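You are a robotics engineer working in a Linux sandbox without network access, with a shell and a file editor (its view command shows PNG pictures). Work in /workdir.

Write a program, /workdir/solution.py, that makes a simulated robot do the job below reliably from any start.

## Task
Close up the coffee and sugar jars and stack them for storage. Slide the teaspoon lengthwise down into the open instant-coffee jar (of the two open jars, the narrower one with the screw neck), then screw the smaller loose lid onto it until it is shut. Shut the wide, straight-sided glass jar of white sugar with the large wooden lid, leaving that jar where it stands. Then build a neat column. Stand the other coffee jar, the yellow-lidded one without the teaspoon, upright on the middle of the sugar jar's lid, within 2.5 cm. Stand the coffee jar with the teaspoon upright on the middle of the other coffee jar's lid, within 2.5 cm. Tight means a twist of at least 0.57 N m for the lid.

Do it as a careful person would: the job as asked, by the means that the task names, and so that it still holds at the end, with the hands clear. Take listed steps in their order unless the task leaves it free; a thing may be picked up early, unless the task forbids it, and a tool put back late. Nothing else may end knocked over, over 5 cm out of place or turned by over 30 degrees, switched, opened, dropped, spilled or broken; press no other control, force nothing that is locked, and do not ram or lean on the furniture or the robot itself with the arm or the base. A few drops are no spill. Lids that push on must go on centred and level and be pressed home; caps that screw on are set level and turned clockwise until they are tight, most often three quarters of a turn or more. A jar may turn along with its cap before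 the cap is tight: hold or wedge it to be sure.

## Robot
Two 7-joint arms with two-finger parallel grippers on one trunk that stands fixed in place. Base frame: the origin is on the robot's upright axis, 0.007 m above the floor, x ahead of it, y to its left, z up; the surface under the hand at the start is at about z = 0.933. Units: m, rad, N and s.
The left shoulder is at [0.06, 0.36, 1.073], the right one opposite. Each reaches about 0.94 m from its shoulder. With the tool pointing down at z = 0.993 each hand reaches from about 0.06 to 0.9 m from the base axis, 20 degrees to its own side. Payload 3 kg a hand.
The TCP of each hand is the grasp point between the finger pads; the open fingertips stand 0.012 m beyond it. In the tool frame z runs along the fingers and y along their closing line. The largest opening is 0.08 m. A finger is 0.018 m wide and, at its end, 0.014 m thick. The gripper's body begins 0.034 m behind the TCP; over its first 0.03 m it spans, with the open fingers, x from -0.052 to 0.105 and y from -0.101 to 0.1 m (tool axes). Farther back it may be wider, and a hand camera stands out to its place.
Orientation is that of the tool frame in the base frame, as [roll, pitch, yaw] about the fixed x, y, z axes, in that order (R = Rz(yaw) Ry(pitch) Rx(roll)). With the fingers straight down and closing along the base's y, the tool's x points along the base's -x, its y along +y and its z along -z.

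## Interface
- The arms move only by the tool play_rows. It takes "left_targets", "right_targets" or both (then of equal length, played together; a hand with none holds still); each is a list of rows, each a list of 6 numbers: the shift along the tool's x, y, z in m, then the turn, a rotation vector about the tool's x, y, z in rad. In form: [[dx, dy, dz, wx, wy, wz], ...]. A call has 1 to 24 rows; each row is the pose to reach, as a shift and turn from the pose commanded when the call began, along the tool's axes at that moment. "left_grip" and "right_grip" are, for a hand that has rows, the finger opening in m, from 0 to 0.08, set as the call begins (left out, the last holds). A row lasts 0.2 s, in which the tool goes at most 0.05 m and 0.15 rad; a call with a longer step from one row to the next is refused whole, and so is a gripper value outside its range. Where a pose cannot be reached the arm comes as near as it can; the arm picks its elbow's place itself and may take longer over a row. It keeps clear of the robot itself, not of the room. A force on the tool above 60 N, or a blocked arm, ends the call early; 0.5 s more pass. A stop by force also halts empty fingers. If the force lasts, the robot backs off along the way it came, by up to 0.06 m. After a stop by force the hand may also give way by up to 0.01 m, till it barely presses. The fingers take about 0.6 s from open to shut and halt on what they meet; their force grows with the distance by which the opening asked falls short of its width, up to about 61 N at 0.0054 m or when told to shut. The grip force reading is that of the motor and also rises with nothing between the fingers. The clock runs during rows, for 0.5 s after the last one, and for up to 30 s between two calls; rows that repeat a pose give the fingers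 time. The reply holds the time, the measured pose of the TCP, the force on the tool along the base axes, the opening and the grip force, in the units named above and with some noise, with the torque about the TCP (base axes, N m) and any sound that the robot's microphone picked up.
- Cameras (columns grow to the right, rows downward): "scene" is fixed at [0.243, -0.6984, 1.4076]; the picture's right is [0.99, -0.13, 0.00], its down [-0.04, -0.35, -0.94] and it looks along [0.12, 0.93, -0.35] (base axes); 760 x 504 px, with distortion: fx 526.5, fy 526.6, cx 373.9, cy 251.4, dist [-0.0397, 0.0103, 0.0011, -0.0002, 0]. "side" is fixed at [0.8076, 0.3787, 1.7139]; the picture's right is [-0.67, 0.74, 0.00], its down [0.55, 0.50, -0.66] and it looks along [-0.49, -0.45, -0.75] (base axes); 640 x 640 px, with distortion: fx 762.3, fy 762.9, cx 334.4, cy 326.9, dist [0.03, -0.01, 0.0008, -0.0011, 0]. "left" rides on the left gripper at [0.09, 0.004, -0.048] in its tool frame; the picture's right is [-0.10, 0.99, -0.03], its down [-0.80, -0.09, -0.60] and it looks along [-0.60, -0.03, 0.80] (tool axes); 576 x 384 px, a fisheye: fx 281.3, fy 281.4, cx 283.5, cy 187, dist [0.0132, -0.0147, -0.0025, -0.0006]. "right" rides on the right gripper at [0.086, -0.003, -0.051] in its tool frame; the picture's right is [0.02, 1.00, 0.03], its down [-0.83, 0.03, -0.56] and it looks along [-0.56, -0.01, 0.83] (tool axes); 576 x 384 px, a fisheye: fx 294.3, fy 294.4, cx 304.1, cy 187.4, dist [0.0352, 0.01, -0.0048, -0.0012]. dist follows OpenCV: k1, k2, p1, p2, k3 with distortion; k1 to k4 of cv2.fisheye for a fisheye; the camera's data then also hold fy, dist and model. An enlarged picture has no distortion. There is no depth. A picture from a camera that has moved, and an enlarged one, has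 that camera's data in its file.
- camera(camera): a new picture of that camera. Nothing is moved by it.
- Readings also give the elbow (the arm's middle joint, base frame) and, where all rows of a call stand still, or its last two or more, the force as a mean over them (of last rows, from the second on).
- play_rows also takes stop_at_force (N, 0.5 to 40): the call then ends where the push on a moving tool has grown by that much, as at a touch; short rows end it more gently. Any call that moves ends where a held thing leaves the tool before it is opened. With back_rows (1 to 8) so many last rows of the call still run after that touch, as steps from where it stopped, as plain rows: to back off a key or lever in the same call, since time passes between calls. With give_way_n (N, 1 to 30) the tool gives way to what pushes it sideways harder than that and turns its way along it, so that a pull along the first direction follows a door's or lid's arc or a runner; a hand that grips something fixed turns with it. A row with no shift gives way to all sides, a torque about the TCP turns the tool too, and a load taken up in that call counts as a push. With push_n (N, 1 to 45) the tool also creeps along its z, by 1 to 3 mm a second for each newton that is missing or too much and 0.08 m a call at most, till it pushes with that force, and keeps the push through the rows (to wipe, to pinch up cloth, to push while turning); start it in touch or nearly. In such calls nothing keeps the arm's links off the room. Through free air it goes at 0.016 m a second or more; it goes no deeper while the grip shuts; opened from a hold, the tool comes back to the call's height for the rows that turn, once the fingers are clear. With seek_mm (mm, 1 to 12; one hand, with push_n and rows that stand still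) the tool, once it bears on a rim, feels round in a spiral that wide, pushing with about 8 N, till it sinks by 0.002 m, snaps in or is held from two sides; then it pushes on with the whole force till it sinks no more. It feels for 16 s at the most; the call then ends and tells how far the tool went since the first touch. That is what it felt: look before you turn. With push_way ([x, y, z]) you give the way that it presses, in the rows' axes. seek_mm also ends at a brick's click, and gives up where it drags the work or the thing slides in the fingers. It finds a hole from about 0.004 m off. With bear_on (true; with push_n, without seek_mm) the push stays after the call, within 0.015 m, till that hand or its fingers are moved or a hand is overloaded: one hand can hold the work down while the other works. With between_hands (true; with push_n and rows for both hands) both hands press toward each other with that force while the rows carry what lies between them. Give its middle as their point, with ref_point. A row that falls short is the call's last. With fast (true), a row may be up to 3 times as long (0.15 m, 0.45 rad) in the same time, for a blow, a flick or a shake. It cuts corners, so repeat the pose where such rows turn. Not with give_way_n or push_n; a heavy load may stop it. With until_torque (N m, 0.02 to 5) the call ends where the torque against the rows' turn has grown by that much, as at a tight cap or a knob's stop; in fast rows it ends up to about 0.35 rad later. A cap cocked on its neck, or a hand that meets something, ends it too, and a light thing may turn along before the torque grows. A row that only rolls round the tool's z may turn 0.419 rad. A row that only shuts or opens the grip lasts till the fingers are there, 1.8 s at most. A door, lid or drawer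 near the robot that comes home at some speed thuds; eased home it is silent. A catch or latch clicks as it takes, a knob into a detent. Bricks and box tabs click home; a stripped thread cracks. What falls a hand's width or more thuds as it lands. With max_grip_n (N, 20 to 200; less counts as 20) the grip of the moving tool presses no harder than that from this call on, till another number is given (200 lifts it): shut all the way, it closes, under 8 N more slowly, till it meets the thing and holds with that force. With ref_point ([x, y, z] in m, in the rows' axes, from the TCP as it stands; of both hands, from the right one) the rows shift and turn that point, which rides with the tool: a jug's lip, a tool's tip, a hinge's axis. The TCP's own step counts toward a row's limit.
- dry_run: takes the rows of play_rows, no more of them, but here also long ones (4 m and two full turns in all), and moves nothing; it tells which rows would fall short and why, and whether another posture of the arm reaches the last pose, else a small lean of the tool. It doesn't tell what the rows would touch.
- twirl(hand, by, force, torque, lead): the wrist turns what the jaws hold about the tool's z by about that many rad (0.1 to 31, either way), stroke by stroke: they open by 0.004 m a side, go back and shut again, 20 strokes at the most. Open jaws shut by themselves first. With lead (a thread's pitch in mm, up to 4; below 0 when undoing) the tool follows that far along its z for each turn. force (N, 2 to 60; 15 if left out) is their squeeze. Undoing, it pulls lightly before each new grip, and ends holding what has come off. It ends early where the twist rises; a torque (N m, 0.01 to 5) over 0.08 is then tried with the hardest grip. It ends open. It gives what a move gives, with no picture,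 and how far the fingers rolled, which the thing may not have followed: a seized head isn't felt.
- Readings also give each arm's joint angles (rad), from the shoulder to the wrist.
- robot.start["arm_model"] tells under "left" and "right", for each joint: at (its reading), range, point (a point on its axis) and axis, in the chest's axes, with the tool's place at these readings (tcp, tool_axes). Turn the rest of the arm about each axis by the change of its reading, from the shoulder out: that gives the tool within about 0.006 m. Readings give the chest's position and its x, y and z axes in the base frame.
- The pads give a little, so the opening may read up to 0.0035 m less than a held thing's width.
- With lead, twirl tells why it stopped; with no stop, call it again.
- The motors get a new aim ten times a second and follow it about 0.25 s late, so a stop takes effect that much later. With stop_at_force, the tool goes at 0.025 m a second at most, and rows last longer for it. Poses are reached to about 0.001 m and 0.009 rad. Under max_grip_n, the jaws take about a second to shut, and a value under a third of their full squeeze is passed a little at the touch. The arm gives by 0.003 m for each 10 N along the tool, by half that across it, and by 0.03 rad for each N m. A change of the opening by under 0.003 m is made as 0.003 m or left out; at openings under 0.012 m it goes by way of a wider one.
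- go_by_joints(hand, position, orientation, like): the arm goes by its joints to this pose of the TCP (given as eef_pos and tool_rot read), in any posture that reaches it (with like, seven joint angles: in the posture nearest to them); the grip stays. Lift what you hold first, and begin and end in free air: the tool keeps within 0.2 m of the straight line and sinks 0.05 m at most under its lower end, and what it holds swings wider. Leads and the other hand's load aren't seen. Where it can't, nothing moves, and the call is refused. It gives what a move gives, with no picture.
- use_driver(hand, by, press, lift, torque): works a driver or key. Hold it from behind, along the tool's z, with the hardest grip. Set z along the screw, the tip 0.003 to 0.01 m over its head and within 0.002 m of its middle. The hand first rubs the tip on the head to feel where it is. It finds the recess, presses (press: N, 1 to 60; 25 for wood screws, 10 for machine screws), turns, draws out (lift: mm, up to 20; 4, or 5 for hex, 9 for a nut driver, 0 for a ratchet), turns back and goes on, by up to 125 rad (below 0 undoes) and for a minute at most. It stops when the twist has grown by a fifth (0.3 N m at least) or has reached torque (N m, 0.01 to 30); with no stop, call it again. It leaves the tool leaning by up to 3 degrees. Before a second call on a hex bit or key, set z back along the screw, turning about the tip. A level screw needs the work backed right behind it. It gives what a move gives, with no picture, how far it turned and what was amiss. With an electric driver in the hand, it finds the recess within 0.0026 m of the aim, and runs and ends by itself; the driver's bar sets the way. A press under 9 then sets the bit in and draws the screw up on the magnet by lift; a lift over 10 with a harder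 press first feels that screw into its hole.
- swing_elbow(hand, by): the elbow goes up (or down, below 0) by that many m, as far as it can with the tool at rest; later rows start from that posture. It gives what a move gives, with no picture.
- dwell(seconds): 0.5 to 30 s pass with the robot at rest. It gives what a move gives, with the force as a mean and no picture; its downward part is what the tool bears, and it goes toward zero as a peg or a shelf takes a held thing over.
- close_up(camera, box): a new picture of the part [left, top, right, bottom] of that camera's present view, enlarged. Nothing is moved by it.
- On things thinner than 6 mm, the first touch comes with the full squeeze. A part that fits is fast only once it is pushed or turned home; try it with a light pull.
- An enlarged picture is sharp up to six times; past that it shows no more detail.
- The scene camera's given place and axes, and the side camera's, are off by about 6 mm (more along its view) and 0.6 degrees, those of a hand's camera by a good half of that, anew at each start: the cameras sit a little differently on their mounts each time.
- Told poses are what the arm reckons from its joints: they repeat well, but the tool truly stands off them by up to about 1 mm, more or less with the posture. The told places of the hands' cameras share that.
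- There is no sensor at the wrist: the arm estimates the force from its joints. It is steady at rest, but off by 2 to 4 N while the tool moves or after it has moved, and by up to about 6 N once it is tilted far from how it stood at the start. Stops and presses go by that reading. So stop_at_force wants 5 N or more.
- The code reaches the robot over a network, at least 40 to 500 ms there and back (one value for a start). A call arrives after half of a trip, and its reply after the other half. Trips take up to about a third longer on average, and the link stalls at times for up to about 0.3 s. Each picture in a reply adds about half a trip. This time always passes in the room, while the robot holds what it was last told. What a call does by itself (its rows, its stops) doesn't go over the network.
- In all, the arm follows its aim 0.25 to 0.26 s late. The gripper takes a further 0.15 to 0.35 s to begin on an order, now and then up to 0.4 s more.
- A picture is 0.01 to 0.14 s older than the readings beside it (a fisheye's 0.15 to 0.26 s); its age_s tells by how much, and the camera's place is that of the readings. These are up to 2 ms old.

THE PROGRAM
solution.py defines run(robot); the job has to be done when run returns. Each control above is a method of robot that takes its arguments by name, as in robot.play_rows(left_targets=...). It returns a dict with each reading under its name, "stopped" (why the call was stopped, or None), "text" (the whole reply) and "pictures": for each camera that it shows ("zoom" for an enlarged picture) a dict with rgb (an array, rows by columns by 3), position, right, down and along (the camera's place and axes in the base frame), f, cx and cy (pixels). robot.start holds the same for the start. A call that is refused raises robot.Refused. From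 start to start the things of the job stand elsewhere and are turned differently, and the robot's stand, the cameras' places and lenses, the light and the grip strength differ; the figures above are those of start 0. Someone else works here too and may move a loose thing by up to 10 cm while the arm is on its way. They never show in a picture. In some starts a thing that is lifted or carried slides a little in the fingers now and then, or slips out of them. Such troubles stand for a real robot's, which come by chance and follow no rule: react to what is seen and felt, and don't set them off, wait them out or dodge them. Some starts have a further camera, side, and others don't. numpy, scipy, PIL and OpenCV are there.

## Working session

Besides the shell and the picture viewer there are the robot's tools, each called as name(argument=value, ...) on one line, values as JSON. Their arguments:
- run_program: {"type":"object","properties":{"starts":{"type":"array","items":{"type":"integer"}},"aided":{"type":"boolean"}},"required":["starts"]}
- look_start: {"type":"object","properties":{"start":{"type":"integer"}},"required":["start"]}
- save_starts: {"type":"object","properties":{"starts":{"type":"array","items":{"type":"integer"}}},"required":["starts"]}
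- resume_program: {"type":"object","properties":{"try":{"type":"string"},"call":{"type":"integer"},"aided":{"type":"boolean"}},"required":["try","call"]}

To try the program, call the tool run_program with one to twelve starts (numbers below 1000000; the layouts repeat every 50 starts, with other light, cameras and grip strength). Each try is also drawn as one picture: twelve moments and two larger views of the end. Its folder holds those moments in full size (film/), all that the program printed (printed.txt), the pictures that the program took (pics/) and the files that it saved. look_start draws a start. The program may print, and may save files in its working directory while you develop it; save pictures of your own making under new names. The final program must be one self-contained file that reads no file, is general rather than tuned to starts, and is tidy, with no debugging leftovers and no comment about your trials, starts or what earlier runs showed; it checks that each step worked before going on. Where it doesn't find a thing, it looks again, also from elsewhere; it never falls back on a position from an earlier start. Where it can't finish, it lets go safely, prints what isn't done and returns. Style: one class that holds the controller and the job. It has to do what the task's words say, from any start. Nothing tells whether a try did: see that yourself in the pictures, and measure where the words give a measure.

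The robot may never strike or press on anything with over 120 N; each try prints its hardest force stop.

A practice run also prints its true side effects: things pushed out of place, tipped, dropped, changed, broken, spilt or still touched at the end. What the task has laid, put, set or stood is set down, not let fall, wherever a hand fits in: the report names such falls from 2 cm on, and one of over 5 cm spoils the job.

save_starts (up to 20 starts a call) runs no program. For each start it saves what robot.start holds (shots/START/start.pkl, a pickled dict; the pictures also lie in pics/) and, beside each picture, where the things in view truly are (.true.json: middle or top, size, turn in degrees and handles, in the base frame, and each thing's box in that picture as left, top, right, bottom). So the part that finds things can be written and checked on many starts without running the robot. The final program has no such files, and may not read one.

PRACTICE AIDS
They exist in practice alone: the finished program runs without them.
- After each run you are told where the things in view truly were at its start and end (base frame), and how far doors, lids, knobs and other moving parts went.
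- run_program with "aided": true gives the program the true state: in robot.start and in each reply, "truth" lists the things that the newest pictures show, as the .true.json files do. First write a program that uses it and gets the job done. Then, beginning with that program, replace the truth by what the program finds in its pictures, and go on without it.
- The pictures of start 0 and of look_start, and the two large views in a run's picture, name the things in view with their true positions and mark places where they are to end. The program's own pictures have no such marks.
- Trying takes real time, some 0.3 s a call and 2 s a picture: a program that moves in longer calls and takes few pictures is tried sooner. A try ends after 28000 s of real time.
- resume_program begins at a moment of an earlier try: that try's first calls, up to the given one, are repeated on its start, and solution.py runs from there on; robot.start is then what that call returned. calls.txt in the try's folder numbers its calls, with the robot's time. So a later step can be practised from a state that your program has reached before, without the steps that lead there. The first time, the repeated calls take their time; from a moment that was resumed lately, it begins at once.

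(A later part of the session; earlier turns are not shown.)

```bash
cd /workdir && cat src/c_vision.py
```

```text
# ---------------------------------------------------------------- pictures

def view_from(picture, shift=np.zeros(3), turn=np.zeros(3)):
    """A picture with its camera's corrected pose and its tones: brightness, redness, yellowness."""
    red, green, blue = np.moveaxis(np.log(picture["rgb"].astype(np.float32) + 8), -1, 0)
    axes = np.array([picture["right"], picture["down"], picture["along"]]).T
    return dict(picture, eye=picture["position"] + shift, axes=Rotation.from_rotvec(turn).as_matrix() @ axes,
                tones=np.dstack([(red + green) / 2, red - green, green - blue]))


def project(view, points):
    x, y, z = np.moveaxis((points - view["eye"]) @ view["axes"], -1, 0)
    scale = 1 / np.maximum(z, 1e-3)
    if view.get("model") == "fisheye":
        out = np.hypot(x, y) + 1e-9
        angle = np.minimum(np.arctan2(out, z), 1.4)
        scale = angle * np.polyval([*view["dist"][::-1], 1], angle ** 2) / out
    return np.stack([view["f"] * x * scale + view["cx"], view.get("fy", view["f"]) * y * scale + view["cy"]], -1)


def sample(view, image, points, outside=0.0):
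    """What an image of that view shows at a two-dimensional array of points."""
    return cv2.remap(image, project(view, points).astype(np.float32), None, cv2.INTER_LINEAR,
                     borderValue=(outside,) * 4)


def plan_view(view, image, height, outside=0.0):
    """The image laid out on the map, for things at that height."""
    return sample(view, image, np.dstack([MAP, np.full(MAP.shape[:2], height)]), outside)


def blur(image, sigma):
    return cv2.GaussianBlur(image, (0, 0), sigma)


def ramp(values, zero, one):
    return np.clip((values - zero) / (one - zero), 0, 1).astype(np.float32)


def cues_of(view, table):
    """For each kind of surface, how much each pixel looks like it."""
    tones, sharp = blur(view["tones"], 1.0), blur(view["tones"][..., 0], 0.6)
    rough = cv2.medianBlur(blur(np.abs(sharp - blur(sharp, 1.5)), 1.0), 5)
    middle = plan_view(view, np.dstack([tones, rough]), table, np.nan)[TABLE_MIDDLE]
    usual = np.median(middle[middle[:, 3] <= np.nanmedian(middle[:, 3])], axis=0)
    bright, red, yellow, rough = np.moveaxis(np.dstack([tones, rough]) - usual, -1, 0)
    darker = cv2.morphologyEx(sharp, cv2.MORPH_BLACKHAT, np.ones((5, 5)))
    return {"table": (ramp(np.abs(red), 0.09, 0.05) * ramp(np.abs(yellow), 0.35, 0.2) * ramp(bright, -0.7, -0.45)
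                      * ramp(rough, 0.014, 0.006)),
            "smooth": ramp(rough, 0.022, 0.008),
            "yellow": ramp(yellow, 0.3, 0.6) * ramp(red, 0, 0.06) * ramp(bright, -0.5, -0.2),
            "wood": ramp(red, 0.04, 0.1) * ramp(yellow, 1.0, 0.7) * ramp(bright, -0.7, -0.4),
            "grains": (ramp(rough, 0.002, 0.008) * ramp(yellow, 0.1, -0.03) * ramp(bright, -0.8, -0.5)
                       * ramp(blur(ramp(darker, 0.08, 0.3), 3), 0.3, 0.12)),
            "lines": blur(ramp(darker, 0.04, 0.2), 0.8)}


def coverage(view, height):
    """How well a view shows each place of the map: steeply, and above the fingers in the picture."""
    free = np.zeros(view["rgb"].shape[:2], np.float32)
    free[:int(0.68 * len(free))] = 1
    drop = view["eye"][2] - height
    return plan_view(view, free, height) * drop ** 2 / (drop ** 2 + ((MAP - view["eye"][:2]) ** 2).sum(-1))


def vote(views, maps, height, caution):
    """The mean of the views' maps by their coverage; caution counts against places that few of them show."""
    weights = np.array([coverage(view, height) for view in views])
    return ((weights * maps).sum(0) / (weights.sum(0) + caution)).astype(np.float32)


def cue_map(views, cues, cue, height):
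    return vote(views, [plan_view(view, its[cue], height) for view, its in zip(views, cues)], height, 0.01)


def patch_mean(layer, patch, factor=1):
    """At each place of the map, the mean of a layer over a patch of its surroundings."""
    return cv2.filter2D(layer, -1, factor * patch / patch.sum(), borderType=cv2.BORDER_CONSTANT)


def on_map(layer, points):
    cells = np.clip((points[..., :2] - MAP[0, 0]) / MAP_STEP, 0, np.array(layer.shape) - 1).astype(int)
    return layer[cells[..., 0], cells[..., 1]]


def distance_map(places):
    return np.linalg.norm(MAP[:, :, None] - np.reshape(places, (-1, 3))[:, :2], axis=-1).min(2, initial=1.0)


def ring(inner, outer):
    return (np.abs(AROUND) >= inner) & (np.abs(AROUND) <= outer)


def roundness(view, height, inner, outer):
    """How far the edges between two radii run in circles around each place of the map."""
    along_x, along_y = np.gradient(plan_view(view, blur(view["tones"][..., 0], 1.0), height))
    doubled = (along_x + 1j * along_y) ** 2 / (along_x ** 2 + along_y ** 2 + 0.015 ** 2)
    return np.maximum(0, patch_mean(doubled.real, ring(inner, outer), np.cos(2 * np.angle(AROUND)))
                      + patch_mean(doubled.imag, ring(inner, outer), np.sin(2 * np.angle(AROUND))))


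def likeness(view, cues, look, foot):
    """A map of how well a round thing with that look, standing at that height, fits a view."""
    def share(cue, height, inner, outer):
        return np.abs(patch_mean(plan_view(view, cues[cue], foot + height), ring(inner, outer)))

    if look == "cap":
        return share("yellow", 0.015, 0, 0.028) * share("table", 0.015, 0.045, 0.06)
    if look == "full":
        return (share("yellow", 0.155, 0, 0.03) ** 2 * (1 - share("yellow", 0.155, 0.045, 0.06)) ** 2
                * (1 - share("table", 0.03, 0, 0.04)) ** 2)
    if look == "wood":
        return share("wood", 0.02, 0, 0.045) ** 2 * share("table", 0.02, 0.06, 0.075)
    if look == "sugar":
        return share("grains", 0.113, 0, 0.04) * roundness(view, foot + 0.113, 0.041, 0.055) ** 0.5
    return (share("lines", 0.16, 0.025, 0.033) * roundness(view, foot + 0.16, 0.025, 0.034) ** 0.5
            * (1 - share("table", 0.03, 0, 0.035)))


def spoon_likeness(bare, smooth, along, across):
    """A map of how well the teaspoon, laid one way, fits what glints on the table."""
    inside = abs(across) < np.interp(along, *SPOON.T[:2], left=-1, right=-1) + 0.001
    stem, bowl = (1 - patch_mean(smooth, inside & part) for part in (along < 0.015, abs(across) > 0.007))
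    left, right = (patch_mean(bare, (abs(along + 0.022) < 0.028) & (abs(across - aside) < 0.005))
                   for aside in (0.018, -0.018))
    ahead, behind = (patch_mean(smooth, (abs(along - end) < 0.005) & (abs(across) < 0.01)) for end in (0.085, -0.085))
    return stem * bowl * left * right * (0.2 + 0.8 * ahead) * (0.4 + 0.6 * behind)


def fallen_likeness(bare, yellow, along, across):
    """The same for a coffee jar on its side."""
    neck, cap, beyond = (patch_mean(yellow, (abs(along - middle) < half) & (abs(across) < 0.027))
                         for middle, half in ((0.04, 0.008), (0.07, 0.01), (0.093, 0.003)))
    body = 1 - patch_mean(bare, (abs(along + 0.02) < 0.055) & (abs(across) < 0.036))
    return cap ** 2 * body ** 2 * (1 - neck) * (1 - beyond)


def lying_likeness(views, cues, look, table):
    """Maps of how well a lying thing fits the views, and of the way it then points."""
    fit, cue, height = (spoon_likeness, "smooth", 0.005) if look == "spoon" else (fallen_likeness, "yellow", 0.05)
    layers = [ramp(cue_map(views, cues, kind, table + height), 0.15, 0.7) for kind in ("table", cue)]
    yaws = np.radians(np.arange(0, 360, 8))
    maps = [fit(*layers, turned.real, turned.imag) for turned in AROUND * np.exp(-1j * yaws)[:, None, None]]
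    return np.max(maps, axis=0), yaws[np.argmax(maps, axis=0)]


def clutter_of(bare, known):
    """A map of the places on the table that are close to something other than the known things."""
    _, labels, sizes, _ = cv2.connectedComponentsWithStats(np.uint8(blur(bare, 2) > 0.6))
    border = cv2.convexHull(cv2.findNonZero(np.uint8(labels == 1 + sizes[1:, -1].argmax())))
    covered = cv2.fillConvexPoly(np.zeros_like(bare), border, 1) * (blur(bare, 1) < 0.3) * (distance_map(known) > 0.08)
    return cv2.dilate(covered, np.uint8(ring(0, 0.025)))


def round_outlines(look, foot, eye, changes):
    """The outline of a round thing's top part as seen from eye, for rows of changes in x, y and radius."""
    radius, low, high = OUTLINES[look]
    ways, aside = compass(np.linspace(0, 2 * np.pi, 120, endpoint=False)), eye[:2] - foot[:2]
    facing = np.clip(0.5 + (ways @ aside - radius) / (0.25 * np.linalg.norm(aside) + 1e-9), 0, 1)
    flat = changes[:, None, :2] + (radius + changes[:, None, 2:]) * ways
    return foot + np.dstack([flat, np.tile(high + facing * (low - high), (len(changes), 1))])


def lying_outlines(look, middle, yaw, changes):
    """The outline of a lying thing, for rows of changes in x, y and the swing of its ends."""
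    corners = PROFILES[look]
    run = np.r_[0, np.linalg.norm(np.diff(corners[:, :2], axis=0), axis=1).cumsum()]
    along, half, height = (np.interp(np.linspace(0, run[-1], 60), run, column) for column in corners.T)
    flat = (np.r_[along + 1j * half, (along - 1j * half)[::-1]] * np.exp(1j * (yaw + changes[:, 2:] / along[-1]))
            + changes[:, :1] + 1j * changes[:, 1:2])
    return middle + np.dstack([flat.real, flat.imag, np.tile(np.r_[height, height[::-1]], (len(changes), 1))])


def edge_scores(view, outlines, width):
    """How plainly each point of the outlines follows an edge of that width in pixels, from about 0 to 1."""
    tones = blur(view["tones"], 0.7 * width) * np.float32([1, 3, 1])
    pixels = project(view, outlines)
    along = np.roll(pixels, 1, axis=1) - np.roll(pixels, -1, axis=1)
    along *= width / (np.linalg.norm(along, axis=2, keepdims=True) + 1e-9)

    def change(way):
        ends = [cv2.remap(tones, (pixels + sign * way).astype(np.float32), None, cv2.INTER_LINEAR,
                          borderValue=(np.nan,) * 4) for sign in (1, -1)]
        return np.linalg.norm(ends[0] - ends[1], axis=2)

    across, lengthwise = change(along[..., ::-1] * [1, -1]), change(along)
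    return np.nan_to_num((across - lengthwise) / (across + lengthwise + 0.1))


def fit_outline(view, outlines, reach):
    """The change, within reach, that lays an outline on the edges in a view, and its points' scores."""
    best = np.zeros(3)
    pixel = np.linalg.norm(outlines(best[None]).mean((0, 1)) - view["eye"]) / view["f"]
    for step, counts in ((0.002, np.round(np.array(reach) / 0.002)), (0.0007, (3, 3, 2)), (0.0002, (3, 3, 2))):
        trials = best + step * np.array(list(itertools.product(*(np.arange(-n, n + 1) for n in counts))))
        scores = edge_scores(view, outlines(trials), max(1.2, max(step, 0.0004) / pixel))
        winner = scores.mean(1).argmax()
        best = trials[winner]
    return best, scores[winner]
```

```bash
cd /workdir && cat src/d_motion.py
```

```text
class Job:
    """The controller and the job."""

    def __init__(self, robot):
        self.robot = robot
        self.now = dict(robot.start)
        chest = np.array(self.now["chest position"])
        self.arms = {hand: arm_from(self.now["arm_model"][hand], chest) for hand in HANDS}
        self.fixed_cameras = np.array([picture["position"] for name, picture
                                       in self.now["pictures"].items() if name not in HANDS])
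        self.aim = {hand: np.array([0, 0, 0, np.pi, 0]) for hand in HANDS}
        self.aim_axes = {}
        for hand in HANDS:
            self.take_measured_aim(hand)
        self.lenses = {hand: self.lens_of(hand) for hand in HANDS}
        self.mount = {hand: np.zeros(6) for hand in HANDS}
        self.table = TABLE_GUESS
        self.things = {}
        self.doubt = np.diag(np.r_[np.repeat([0.003, 0.007] * 2, 3), 0.02, np.zeros(3 * len(NAMES))] ** 2)
        self.looks = {name: name for name in NAMES}
        self.not_at = []
        self.bare = self.clutter = np.zeros(MAP.shape[:2], np.float32)
        self.yaws = {}
        self.held = {}
        self.rests = {}
        self.parked = set()
        self.last_begun = {}
        self.shunned = []
        self.lid_caught = False

    # ------------------------------------------------------------ readings and moves

    def call(self, control, **arguments):
        reply = getattr(self.robot, control)(**arguments)
        self.now.update(reply)
        for sound in re.findall(r"\b(snap|pop)\b", "".join(re.findall("heard:.*", reply["text"]))):
            self.lid_caught = sound == "snap"
        return reply

    def reading(self, hand, name):
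        return np.array(self.now[f"{hand}_{name}"], float)

    def tool_axes(self, hand):
        return Rotation.from_euler("xyz", self.reading(hand, "tool_rot")).as_matrix()

    def measured(self, hand):
        axes, heading = self.tool_axes(hand), self.aim[hand][3]
        heading += wrap(np.arctan2(axes[0, 1], -axes[1, 1]) - heading)
        return np.r_[self.reading(hand, "eef_pos"), heading, np.arctan2(axes[2, 0], -axes[2, 2])]

    def take_measured_aim(self, hand):
        self.aim[hand], self.aim_axes[hand] = self.measured(hand), self.tool_axes(hand)

    def take_aim(self, hand, pose):
        self.aim[hand], self.aim_axes[hand] = np.array(pose, float), axes_of(pose)

    def move(self, goals, speed=0.15, gap=None, **options):
        """Move one hand or both on straight lines. Returns why the move was stopped, if it was."""
        lines = {hand: (self.aim[hand], np.asarray(goal) - self.aim[hand]) for hand, goal in goals.items()}
        askew = {hand: Rotation.from_matrix(axes_of(self.aim[hand]).T @ self.aim_axes[hand]).as_rotvec()
                 for hand in goals}
        length = max(max(np.linalg.norm(change[:3]), 0.28 * (np.linalg.norm(change[3:]) + np.linalg.norm(askew[hand])))
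                     for hand, (_, change) in lines.items())
        count = int(length / (0.2 * speed)) + 1
        steps = np.r_[0.3, 0.7, np.ones(count - 2), 0.7, 0.3] if count > 2 else np.ones(count)
        self.parked -= set(goals)
        for shares in np.array_split(np.cumsum(steps) / steps.sum(), -(-len(steps) // 21)):
            arguments = dict(options)
            for hand, (origin, change) in lines.items():
                poses, axes = origin + shares[:, None] * change, self.aim_axes[hand]
                rest = Rotation.from_rotvec((1 - shares[:, None] / shares[-1]) * askew.pop(hand, np.zeros(3)))
                turns = (Rotation.from_matrix(axes.T @ axes_of(poses)) * rest).as_rotvec()
                arguments[f"{hand}_targets"] = np.c_[(poses[:, :3] - self.aim[hand][:3]) @ axes, turns].tolist()
                if gap is not None:
                    arguments[f"{hand}_grip"] = float(gap)
            reply = self.call("play_rows", **arguments)
            stopped = reply["stopped"] or ("out of reach" if "out of reach" in reply["text"] else None)
            for hand, (origin, change) in lines.items():
                if not stopped:
                    self.take_aim(hand, origin + shares[-1] * change)
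                elif "row's line" in stopped:
                    way = change * [1, 1, 1, 0.01, 0.01]
                    share = (self.measured(hand) - origin) @ way / max(change @ way, 1e-12)
                    self.take_aim(hand, origin + share * change)
                else:
                    self.take_measured_aim(hand)
            if stopped:
                return stopped
        return None

    def go(self, goals, speed=0.15, gap=None, **options):
        """A move that is expected to arrive."""
        stopped = self.move(goals, speed, gap, **options)
        if stopped:
            raise Trouble(f"a move ended early ({stopped})")

    def creep(self, goals):
        """A slow move through what should be free air."""
        self.go(goals, 0.025, stop_at_force=9)

    def feel(self, hand):
        """The force and the torque on a hand at rest, as six numbers."""
        self.call("dwell", seconds=0.6)
        return np.r_[self.reading(hand, "contact_force"), self.reading(hand, "torque")]

    def grip(self, hand, gap, force=200):
        """Set the finger opening and return the one that results."""
        self.call("play_rows", max_grip_n=force,
                  **{f"{hand}_targets": [[0.0] * 6], f"{hand}_grip": float(min(gap, OPEN))})
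        return float(self.reading(hand, "finger_gap"))

    def fly(self, hand, pose, posture):
        """Go to a pose in the given posture, by hops short enough to stay on the checked way."""
        self.parked.discard(hand)
        for longest in (1.5, 0.7, 0.3):
            start = self.reading(hand, "joint angles")
            _, (lift,) = self.flights(hand, posture[None], self.reading(OTHER[hand], "joint angles"))
            hops = int(np.abs((posture - start) * [1.5, 1.5, 1, 1, 1, 1, 0.5]).max() / longest) + 1
            way = on_the_way(start, posture, lift, np.linspace(0, 1, max(hops, 4 * (lift > 0)) + 1)[1:, None])
            points, axes = (np.array(part) for part in forward(self.arms[hand], way)[:2])
            points[-1], axes[-1] = pose[:3], axes_of(pose)
            try:
                for q, point, tool in zip(way, points, axes):
                    stopped = self.call("go_by_joints", hand=hand, position=point.tolist(), like=q.tolist(),
                                        orientation=roll_pitch_yaw(tool))["stopped"]
                    self.take_measured_aim(hand)
                    if stopped:
                        raise Trouble(f"the {hand} arm was stopped ({stopped})")
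            except self.robot.Refused:
                continue
            self.take_aim(hand, pose)
            return
        raise Trouble(f"the {hand} arm found no way to its pose")

    # ------------------------------------------------------------ planning

    def posts(self, skip=()):
        """The known things as upright cylinders (x, y, radius, top)."""
        posts = []
        for name in SIZES.keys() & self.things.keys() - {*skip, *self.held.values()}:
            (radius, height), place = SIZES[name], self.things[name]
            if self.looks[name] == "fallen":
                posts += [(*(place[:2] + along * compass(self.yaws[name])), radius, place[2] + 2 * radius)
                          for along in (-0.05, 0, 0.05)]
            else:
                posts.append((*place[:2], radius, place[2] + height))
        return posts

    def posture_cost(self, hand, q, gap, skip, beside, load=0.0, comfortable=0.04):
        """The cost of postures. The hand itself may come near the things in skip.

        beside is the other arm's posture, or None; load is how far a held thing stands out.
        """
        arm = self.arms[hand]
        centres, radii = arm_balls(arm, q, gap)
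        body = [(*arm["points"][0][:2], 0.09, arm["points"][0][2] + 0.09), MAST]
        clearances = [
            post_clearance(centres[:, :FINGERS] - [0, 0, load], radii[:FINGERS], self.posts(skip)),
            post_clearance(centres[:, FINGERS:WRIST], radii[FINGERS:WRIST], self.posts(skip)),
            post_clearance(centres[:, WRIST:], radii[WRIST:], self.posts()),
            post_clearance(centres[:, :LINKS], radii[:LINKS], body),
            (centres[:, WRIST:, 2] - radii[WRIST:]).min(1) - self.table,
            ball_clearance(centres, radii, self.fixed_cameras[None], 0.07)]
        if beside is not None:
            others, _ = arm_balls(self.arms[OTHER[hand]], beside[None], gap)
            clearances.append(ball_clearance(centres, radii, others[:, FINGERS:], radii[FINGERS:]))
        low_over_clutter = on_map(self.clutter, centres) * ramp(centres[..., 2] - radii - self.table, 0.12, 0)
        return strain(arm, q) + crowding(np.min(clearances, axis=0), comfortable) + 9 * low_over_clutter.max(1)

    def flights(self, hand, postures, beside):
        """The cost of going to each posture, and how far the shoulder had best lift on the way."""
        now, load = self.reading(hand, "joint angles"), LOADS.get(self.held.get(hand), 0.0)
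        best, lifts = np.full(len(postures), np.inf), np.zeros(len(postures))
        for lift in (0.0, 0.25, 0.5):
            dear = np.flatnonzero(best > 6 * lift)
            cost = 2 * lift + 0.5 * np.max([
                self.posture_cost(hand, on_the_way(now, postures[dear], lift, share), OPEN, (), beside, load, 0.07)
                for share in np.linspace(0.1, 1, 10)], axis=0)
            lifts[dear[cost < best[dear]]] = lift
            best[dear] = np.minimum(best[dear], cost)
        return best, lifts

    def rate(self, hand, paths, gap, skip, beside, from_here):
        """The cost of each path of key poses, and the postures at those poses."""
        arm, count = self.arms[hand], len(paths)
        now = self.reading(hand, "joint angles")
        if from_here:
            q, cost = np.tile(now, (count, 1)), np.zeros(count)
        else:
            paths, swivels = np.tile(paths, (3, 1, 1)), np.repeat([0, -0.7, 0.7], count)
            q, miss = first_posture(arm, paths[:, 0], swivels)
            cost = HOPELESS * (miss > 0.002)
        postures = [q]
        for start, end in zip(paths.transpose(1, 0, 2), paths.transpose(1, 0, 2)[1:]):
            steps = int(np.abs((end - start) / [0.03, 0.03, 0.04, 0.25, 0.2]).max()) + 1
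            q = q.copy()
            for share in np.linspace(0, 1, steps + 1)[1:]:
                live = cost < HOPELESS
                q[live], miss = inverse(arm, q[live], (start + share * (end - start))[live], 2)
                cost[live] = np.maximum(cost[live], self.posture_cost(hand, q[live], gap, skip, beside)
                                        + HOPELESS * (miss > 0.002))
            postures.append(q)
        if not from_here:
            live = cost < HOPELESS
            cost[live] += self.flights(hand, postures[0][live], beside)[0]
            cost += 0.25 * np.linalg.norm((postures[0] - now) * [1, 1, 1, 1, 1, 1, 0.4], axis=1)
        cost = cost.reshape(-1, count)
        return cost.min(0), np.stack(postures, 1)[cost.argmin(0) * count + np.arange(count)]

    def aloft(self, hand, pose):
        """A pose over the given one that is clear of the jars and within easy reach."""
        lowest = self.table + CLEAR + LOADS.get(self.held.get(hand), 0.0)
        high = at_height(pose, max(pose[2], lowest + 0.07))
        fingers = axes_of(pose)[:, 2]
        for _ in range(25):
            wrist = high[:3] - WRIST_BEHIND * fingers - self.arms[hand]["points"][0]
            along = wrist @ fingers
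            stretch = np.hypot(along, np.linalg.norm(wrist - along * fingers) - WRIST_ASIDE)
            if stretch < EASY_REACH or high[2] < pose[2] + 0.01:
                break
            high[:3] -= 0.01 * (np.array([0, 0, 1]) if high[2] > lowest else wrist * [1, 1, 0] / np.hypot(*wrist[:2]))
        return high

    def weigh(self, options, gap=OPEN, skip=(), from_here=()):
        """The costs of options, each a pair of {hand: key poses} and a price of its own.

        Also returns the postures to begin them in. The hands in from_here stand at their first
        pose already; the others come from aloft and go back there.
        """
        costs = np.array([price for _, price in options], float)
        for hand, pose in self.shunned:
            costs += [3 * (hand in paths and alike(paths[hand][0], pose)) for paths, _ in options]
        postures = [{} for _ in options]
        alone = len(options[0][0]) == 1
        for hand, other in OTHER.items():
            users = [i for i, (paths, _) in enumerate(options) if hand in paths and costs[i] < HOPELESS / 2]
            if users:
                paths = [options[i][0][hand] for i in users]
                if not from_here:
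                    paths = [[self.aloft(hand, path[0]), *path, self.aloft(hand, path[-1])] for path in paths]
                beside = self.reading(other, "joint angles") if other in self.held else self.rests.get(other)
                cost, q = self.rate(hand, np.array(paths, float), gap, skip, beside if alone else None,
                                    hand in from_here)
                costs[users] += cost
                for i, posture in zip(users, q):
                    postures[i][hand] = posture
        for i in np.flatnonzero((costs < HOPELESS / 2) & (not alone)):
            (left, radii), (right, _) = (arm_balls(self.arms[hand], postures[i][hand], gap) for hand in HANDS)
            costs[i] += crowding(ball_clearance(left[:, FINGERS:], radii[FINGERS:],
                                                right[:, FINGERS:], radii[FINGERS:]).min(), 0.03)
        return costs, postures

    def plan(self, options, purpose, gap=OPEN, skip=(), from_here=()):
        """The paths of the cheapest option, and the postures to begin them in."""
        costs, postures = self.weigh(options, gap, skip, from_here)
        best = int(costs.argmin())
        self.note(purpose, costs)
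        if costs[best] >= HOPELESS / 2:
            raise Blocked(f"no clear way to {purpose}")
        return ({hand: np.array(path, float) for hand, path in options[best][0].items()},
                {hand: q[0] for hand, q in postures[best].items()})

    def begin(self, options, purpose, gap=None, skip=()):
        """Plan a move, clear an idle arm away and go to the first poses. Returns the paths."""
        self.rise()
        paths, postures = self.plan(options, purpose, gap or OPEN, skip)
        order = sorted(paths, key=lambda hand: (hand not in self.held, -SIDE[hand] * paths[hand][0, 1]))
        paths = {hand: paths[hand] for hand in order}
        self.park(OTHER[order[0]])
        self.last_begun = stage(paths, 0)
        for hand, path in paths.items():
            self.fly(hand, self.aloft(hand, path[0]), postures[hand])
            if gap and hand not in self.held:
                self.grip(hand, gap)
        if any(self.aim[hand][2] > path[0][2] for hand, path in paths.items()):
            self.go(stage(paths, 0), 0.09)
        return paths

    def rise(self):
        """Bring hands that are down among the things aloft, and away from the column."""
        goals = {hand: self.aloft(hand, self.aim[hand]) for hand in HANDS}
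        goals = {hand: goal for hand, goal in goals.items() if goal[2] > self.aim[hand][2] + 0.03}
        if goals:
            self.go(goals)
        for hand, (x, y, _, top) in itertools.product(HANDS, self.posts()):
            here = self.aim[hand]
            if top > self.table + CLEAR and np.linalg.norm(here[:2] - [x, y]) < 0.17:
                ends = [np.r_[[x, y] + 0.22 * compass(way), here[2:]] for way in HEADINGS]
                options = [({hand: [here, end]}, 10 * np.linalg.norm(end[:2] - [0.25, SIDE[hand] * 0.5]))
                           for end in ends]
                self.go(stage(self.plan(options, "leave the column", from_here=(hand,))[0], 1), 0.12)

    def park(self, hand):
        """Take an empty hand out to its own side, well away from where the column grows."""
        if hand in self.parked or hand in self.held:
            return
        options = []
        for rank, (x, y) in enumerate(((0.36, 0.50), (0.30, 0.62), (0.42, 0.66), (0.22, 0.72))):
            pose = np.array([x, SIDE[hand] * y, self.table + 0.45, np.pi + SIDE[hand] * 0.5, 0])
            near = sum(max(0, 0.36 - np.linalg.norm(pose[:2] - place[:2])) for place in self.things.values())
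            options.append(({hand: [pose]}, 0.3 * rank + 30 * near))
        paths, postures = self.plan(options, "park an arm")
        self.fly(hand, paths[hand][0], postures[hand])
        self.rests[hand] = postures[hand]
        self.parked.add(hand)
```

```bash
cd /workdir && cat src/e_look.py
```

```text
    # ------------------------------------------------------------ what is known of the scene

    def top_of(self, name):
        """The middle of a standing thing's top, or of a lying thing's outline."""
        look = self.looks[name]
        return self.things[name] + [0, 0, SIZES[look][1] if look in SIZES else np.median(PROFILES[look][:, 2])]

    def on_table(self, name):
        return name not in self.things or self.things[name][2] < self.table + 0.05

    def place(self, name, foot):
        """Take a thing to stand about there, and forget where it stood before."""
        self.things[name], slot = np.array(foot, float), SLOT[name]
        keep = np.eye(len(self.doubt))
        keep[slot:slot + 3] = 0
        keep[slot + 2, SLOT["table"]] = 1
        self.doubt = keep @ self.doubt @ keep.T
        self.doubt[slot:slot + 3, slot:slot + 3] += np.diag([0.015, 0.015, 0.001]) ** 2

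    def correct(self, slopes, error, noise):
        """Kalman update of mounts, table and things. Tells whether the measurement was credible."""
        rows = np.zeros((len(error), len(self.doubt)))
        for name, slope in slopes.items():
            rows[:, SLOT[name]:SLOT[name] + slope.shape[1]] = slope
        trust = np.linalg.inv(rows @ self.doubt @ rows.T + noise)
        if error @ trust @ error > 25:
            return False
        gain = self.doubt @ rows.T @ trust
        change, self.doubt = gain @ error, self.doubt - gain @ rows @ self.doubt
        self.table += change[SLOT["table"]]
        for group in (self.mount, self.things):
            for name, value in group.items():
                group[name] = value + change[SLOT[name]:SLOT[name] + len(value)]
        return True

    def sight(self, view, name, reach):
        """Where a view shows a thing, within reach of its known place: x, y and turn. None if it doesn't."""
        foot, look, fits = self.things[name], self.looks[name], []
        if look in PROFILES:
            for flip in (0, np.pi) if look == "spoon" else (0,):
                outlines = partial(lying_outlines, look, foot, self.yaws[name] + flip)
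                change, scores = fit_outline(view, outlines, (reach, reach, reach))
                head = np.split(scores, 3)[1]
                fits.append((min(scores.mean(), head.mean()), *change[:2], flip + change[2] / PROFILES[look][-1, 0]))
        else:
            change, scores = fit_outline(view, partial(round_outlines, look, foot, view["eye"]), (reach, reach, 0))
            fits.append((scores.mean(), *change[:2], 0.0))
        quality, *change = max(fits)
        self.seen(view, name, np.array(change), quality)
        return np.array(change) if quality > PLAIN_ENOUGH[look] else None

    def measure(self, picture, name, noise):
        """Improve the place of a thing, and the camera's mount, by a picture. Tells whether it shows the thing."""
        view, tool = self.view_of(picture), picture["tool"]
        change = self.sight(view, name, 0.014)
        if change is None:
            return False
        self.yaws[name] += change[2]
        ray = self.top_of(name) - view["eye"]
        flatten = np.c_[np.eye(2), -ray[:2] / ray[2]]
        by_mount = flatten @ np.c_[-tool, np.cross(np.eye(3), ray) @ tool]
        return self.correct({name: flatten, picture["hand"]: by_mount}, change[:2], noise ** 2 * flatten @ flatten.T)

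    # ------------------------------------------------------------ looking

    def lens_of(self, hand):
        """The data of a hand's camera, with its pose in the tool frame."""
        view, tool = view_from(self.now["pictures"][hand]), self.tool_axes(hand)
        return dict(view, eye=(view["eye"] - self.reading(hand, "eef_pos")) @ tool, axes=tool.T @ view["axes"])

    def view_of(self, picture):
        return view_from(picture, *(self.mount[picture["hand"]].reshape(2, 3) @ picture["tool"].T))

    def picture(self, hand, point=None, radius=0.0):
        """A picture by a hand at rest: the whole, or enlarged around a point."""
        self.call("dwell", seconds=0.5)
        lens, tool = self.lenses[hand], self.tool_axes(hand)
        if point is None:
            return dict(self.call("camera", camera=hand)["pictures"][hand], hand=hand, tool=tool)
        point, size = (point - self.reading(hand, "eef_pos")) @ tool, np.array(lens["rgb"].shape[1::-1])
        half = min(lens["f"] * radius / np.linalg.norm(point - lens["eye"]), size[1] / 2)
        middle = np.clip(project(lens, point), half, size - half)
        box = np.r_[middle - half, middle + half].astype(int).tolist()
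        return dict(self.call("close_up", camera=hand, box=box)["pictures"]["zoom"], hand=hand, tool=tool)

    def look_at(self, point, distance, slants, leans, price):
        """Turn a hand's camera on a point; a hand that holds something does so itself. Returns the hand.

        The slant is that of the line of sight, and the lean its angle from the fingers.
        """
        options = []
        for hand, heading, slant, lean in itertools.product(self.held or HANDS, HEADINGS, slants, leans):
            eye = point + distance * np.r_[np.sin(slant) * compass(heading), np.cos(slant)]
            pose = pose_at(eye, heading, lean - slant, self.lenses[hand]["eye"])
            pose[2] = max(pose[2], self.table + CLEAR + 0.04 + LOADS.get(self.held.get(hand), 0.0))
            options.append(({hand: [pose]}, price(heading) + 5 * slant + 0.5 * (hand in self.parked)))
        return next(iter(self.begin(options, "look at the table")))

    def survey(self, lost=None):
        """Find the loose things on the table. While one is missing, look again from other places."""
        for shift in ((0, 0), (0.1, 0.07), (-0.05, -0.09)):
            pictures = []
            for x, y, best in VIEWPOINTS:
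                with contextlib.suppress(Blocked):
                    hand = self.look_at(np.array([x + shift[0], y + shift[1], self.table]), 0.52, (0,), (0.45,),
                                        lambda heading: 4 * np.sin(heading - best) ** 2)
                    pictures.append(self.picture(hand))
            missing = self.find_things(pictures, lost) if pictures else list(self.looks)
            if not missing:
                return
        raise Trouble("not in sight: " + ", ".join(NAMES[name] for name in missing))

    def find_things(self, pictures, lost):
        """Place the things on the table, and the lost one last. Returns those that the pictures don't show."""
        cues = [cues_of(self.view_of(picture), self.table) for picture in pictures]
        wanted = [name for name in self.looks if self.on_table(name) and name not in (lost, *self.held.values())
                  and (name != "sugar" or self.on_table("wood"))] + [lost] * bool(lost)
        for name in list(wanted):
            taken = [place for other, place in self.things.items() if other not in (*wanted, *self.held.values())]
            looks = ("full", "fallen") if self.looks[name] in ("full", "fallen") else (self.looks[name],)
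            if any(self.find(name, look, pictures, cues, taken) for look in looks):
                wanted.remove(name)
        self.bare = cue_map([self.view_of(picture) for picture in pictures], cues, "table", self.table + 0.005)
        self.clutter = clutter_of(self.bare, list(self.things.values()))
        return wanted

    def find(self, name, look, pictures, cues, taken):
        """Place a thing where the pictures agree on that look, off the taken places. Tells whether they do."""
        views, yaws = [self.view_of(picture) for picture in pictures], np.zeros(MAP.shape[:2])
        if look in PROFILES:
            votes, yaws = lying_likeness(views, cues, look, self.table)
        else:
            votes = vote(views, [likeness(view, cue, look, self.table) for view, cue in zip(views, cues)],
                         self.table + SIZES[look][1], 1.0)
        apart = distance_map(taken)
        votes *= (apart > 0.05) / (1 + (apart * len(taken) / (0.5 + 0.25 * len(taken))) ** 4)
        odds = votes * (votes > LIKE_ENOUGH[look])
        if name in self.things:
            odds *= 1 + 3 * ramp(distance_map(self.things[name]), 0.05, 0.02)
        for place in (place for other, place in self.not_at if other == name):
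            odds *= np.where(distance_map(place) < 0.05, 0.2, 1)
        self.voted(name + look[:2], votes)
        if not odds.any():
            return False
        best = np.unravel_index(odds.argmax(), odds.shape)
        self.place(name, np.r_[MAP[best], self.table])
        self.looks[name], self.yaws[name] = look, yaws[best]
        for picture, view in zip(pictures, views):
            if look in ("wood", "cap", "full") and coverage(view, self.top_of(name)[2])[best] > 0.45:
                self.measure(picture, name, 0.0012)
        return True

    def inspect(self, name):
        """Measure a thing from two sides. Tells whether it is about where it was thought to be."""
        headings, seen = [], 0
        slants = (0.1, 0.4, 0.8, 1.1) if self.looks[name] in ("wood", "cap", "full") else (0.1, 0.2)
        while seen < 2 and len(headings) - seen < 2:
            top = self.top_of(name)
            hand = self.look_at(top, max(0.2, self.table + 0.385 - top[2]), slants, (0.28, 0.5),
                                lambda heading: sum(1 + np.cos(heading - other) for other in headings[-1:]))
            seen += self.measure(self.picture(hand, top, 0.11 if self.looks[name] in PROFILES else 0.075), name, 0.0005)
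            headings.append(self.aim[hand][3])
        return seen == 2

    def locate(self, name):
        """Measure a thing's place. Where it isn't as expected, search the table for it."""
        for _ in range(4):
            if self.inspect(name):
                return
            self.not_at.append((name, self.things[name]))
            self.survey(lost=name)
        raise Trouble(f"the {NAMES[name]} cannot be made out")

    def still_there(self, hand, name):
        """Whether the hand that hovers over a thing sees it in its known place."""
        view = self.view_of(self.picture(hand, self.top_of(name), 0.1 if self.looks[name] in PROFILES else 0.065))
        change = self.sight(view, name, 0.008)
        return change is not None and np.hypot(*change[:2]) < 0.005
```

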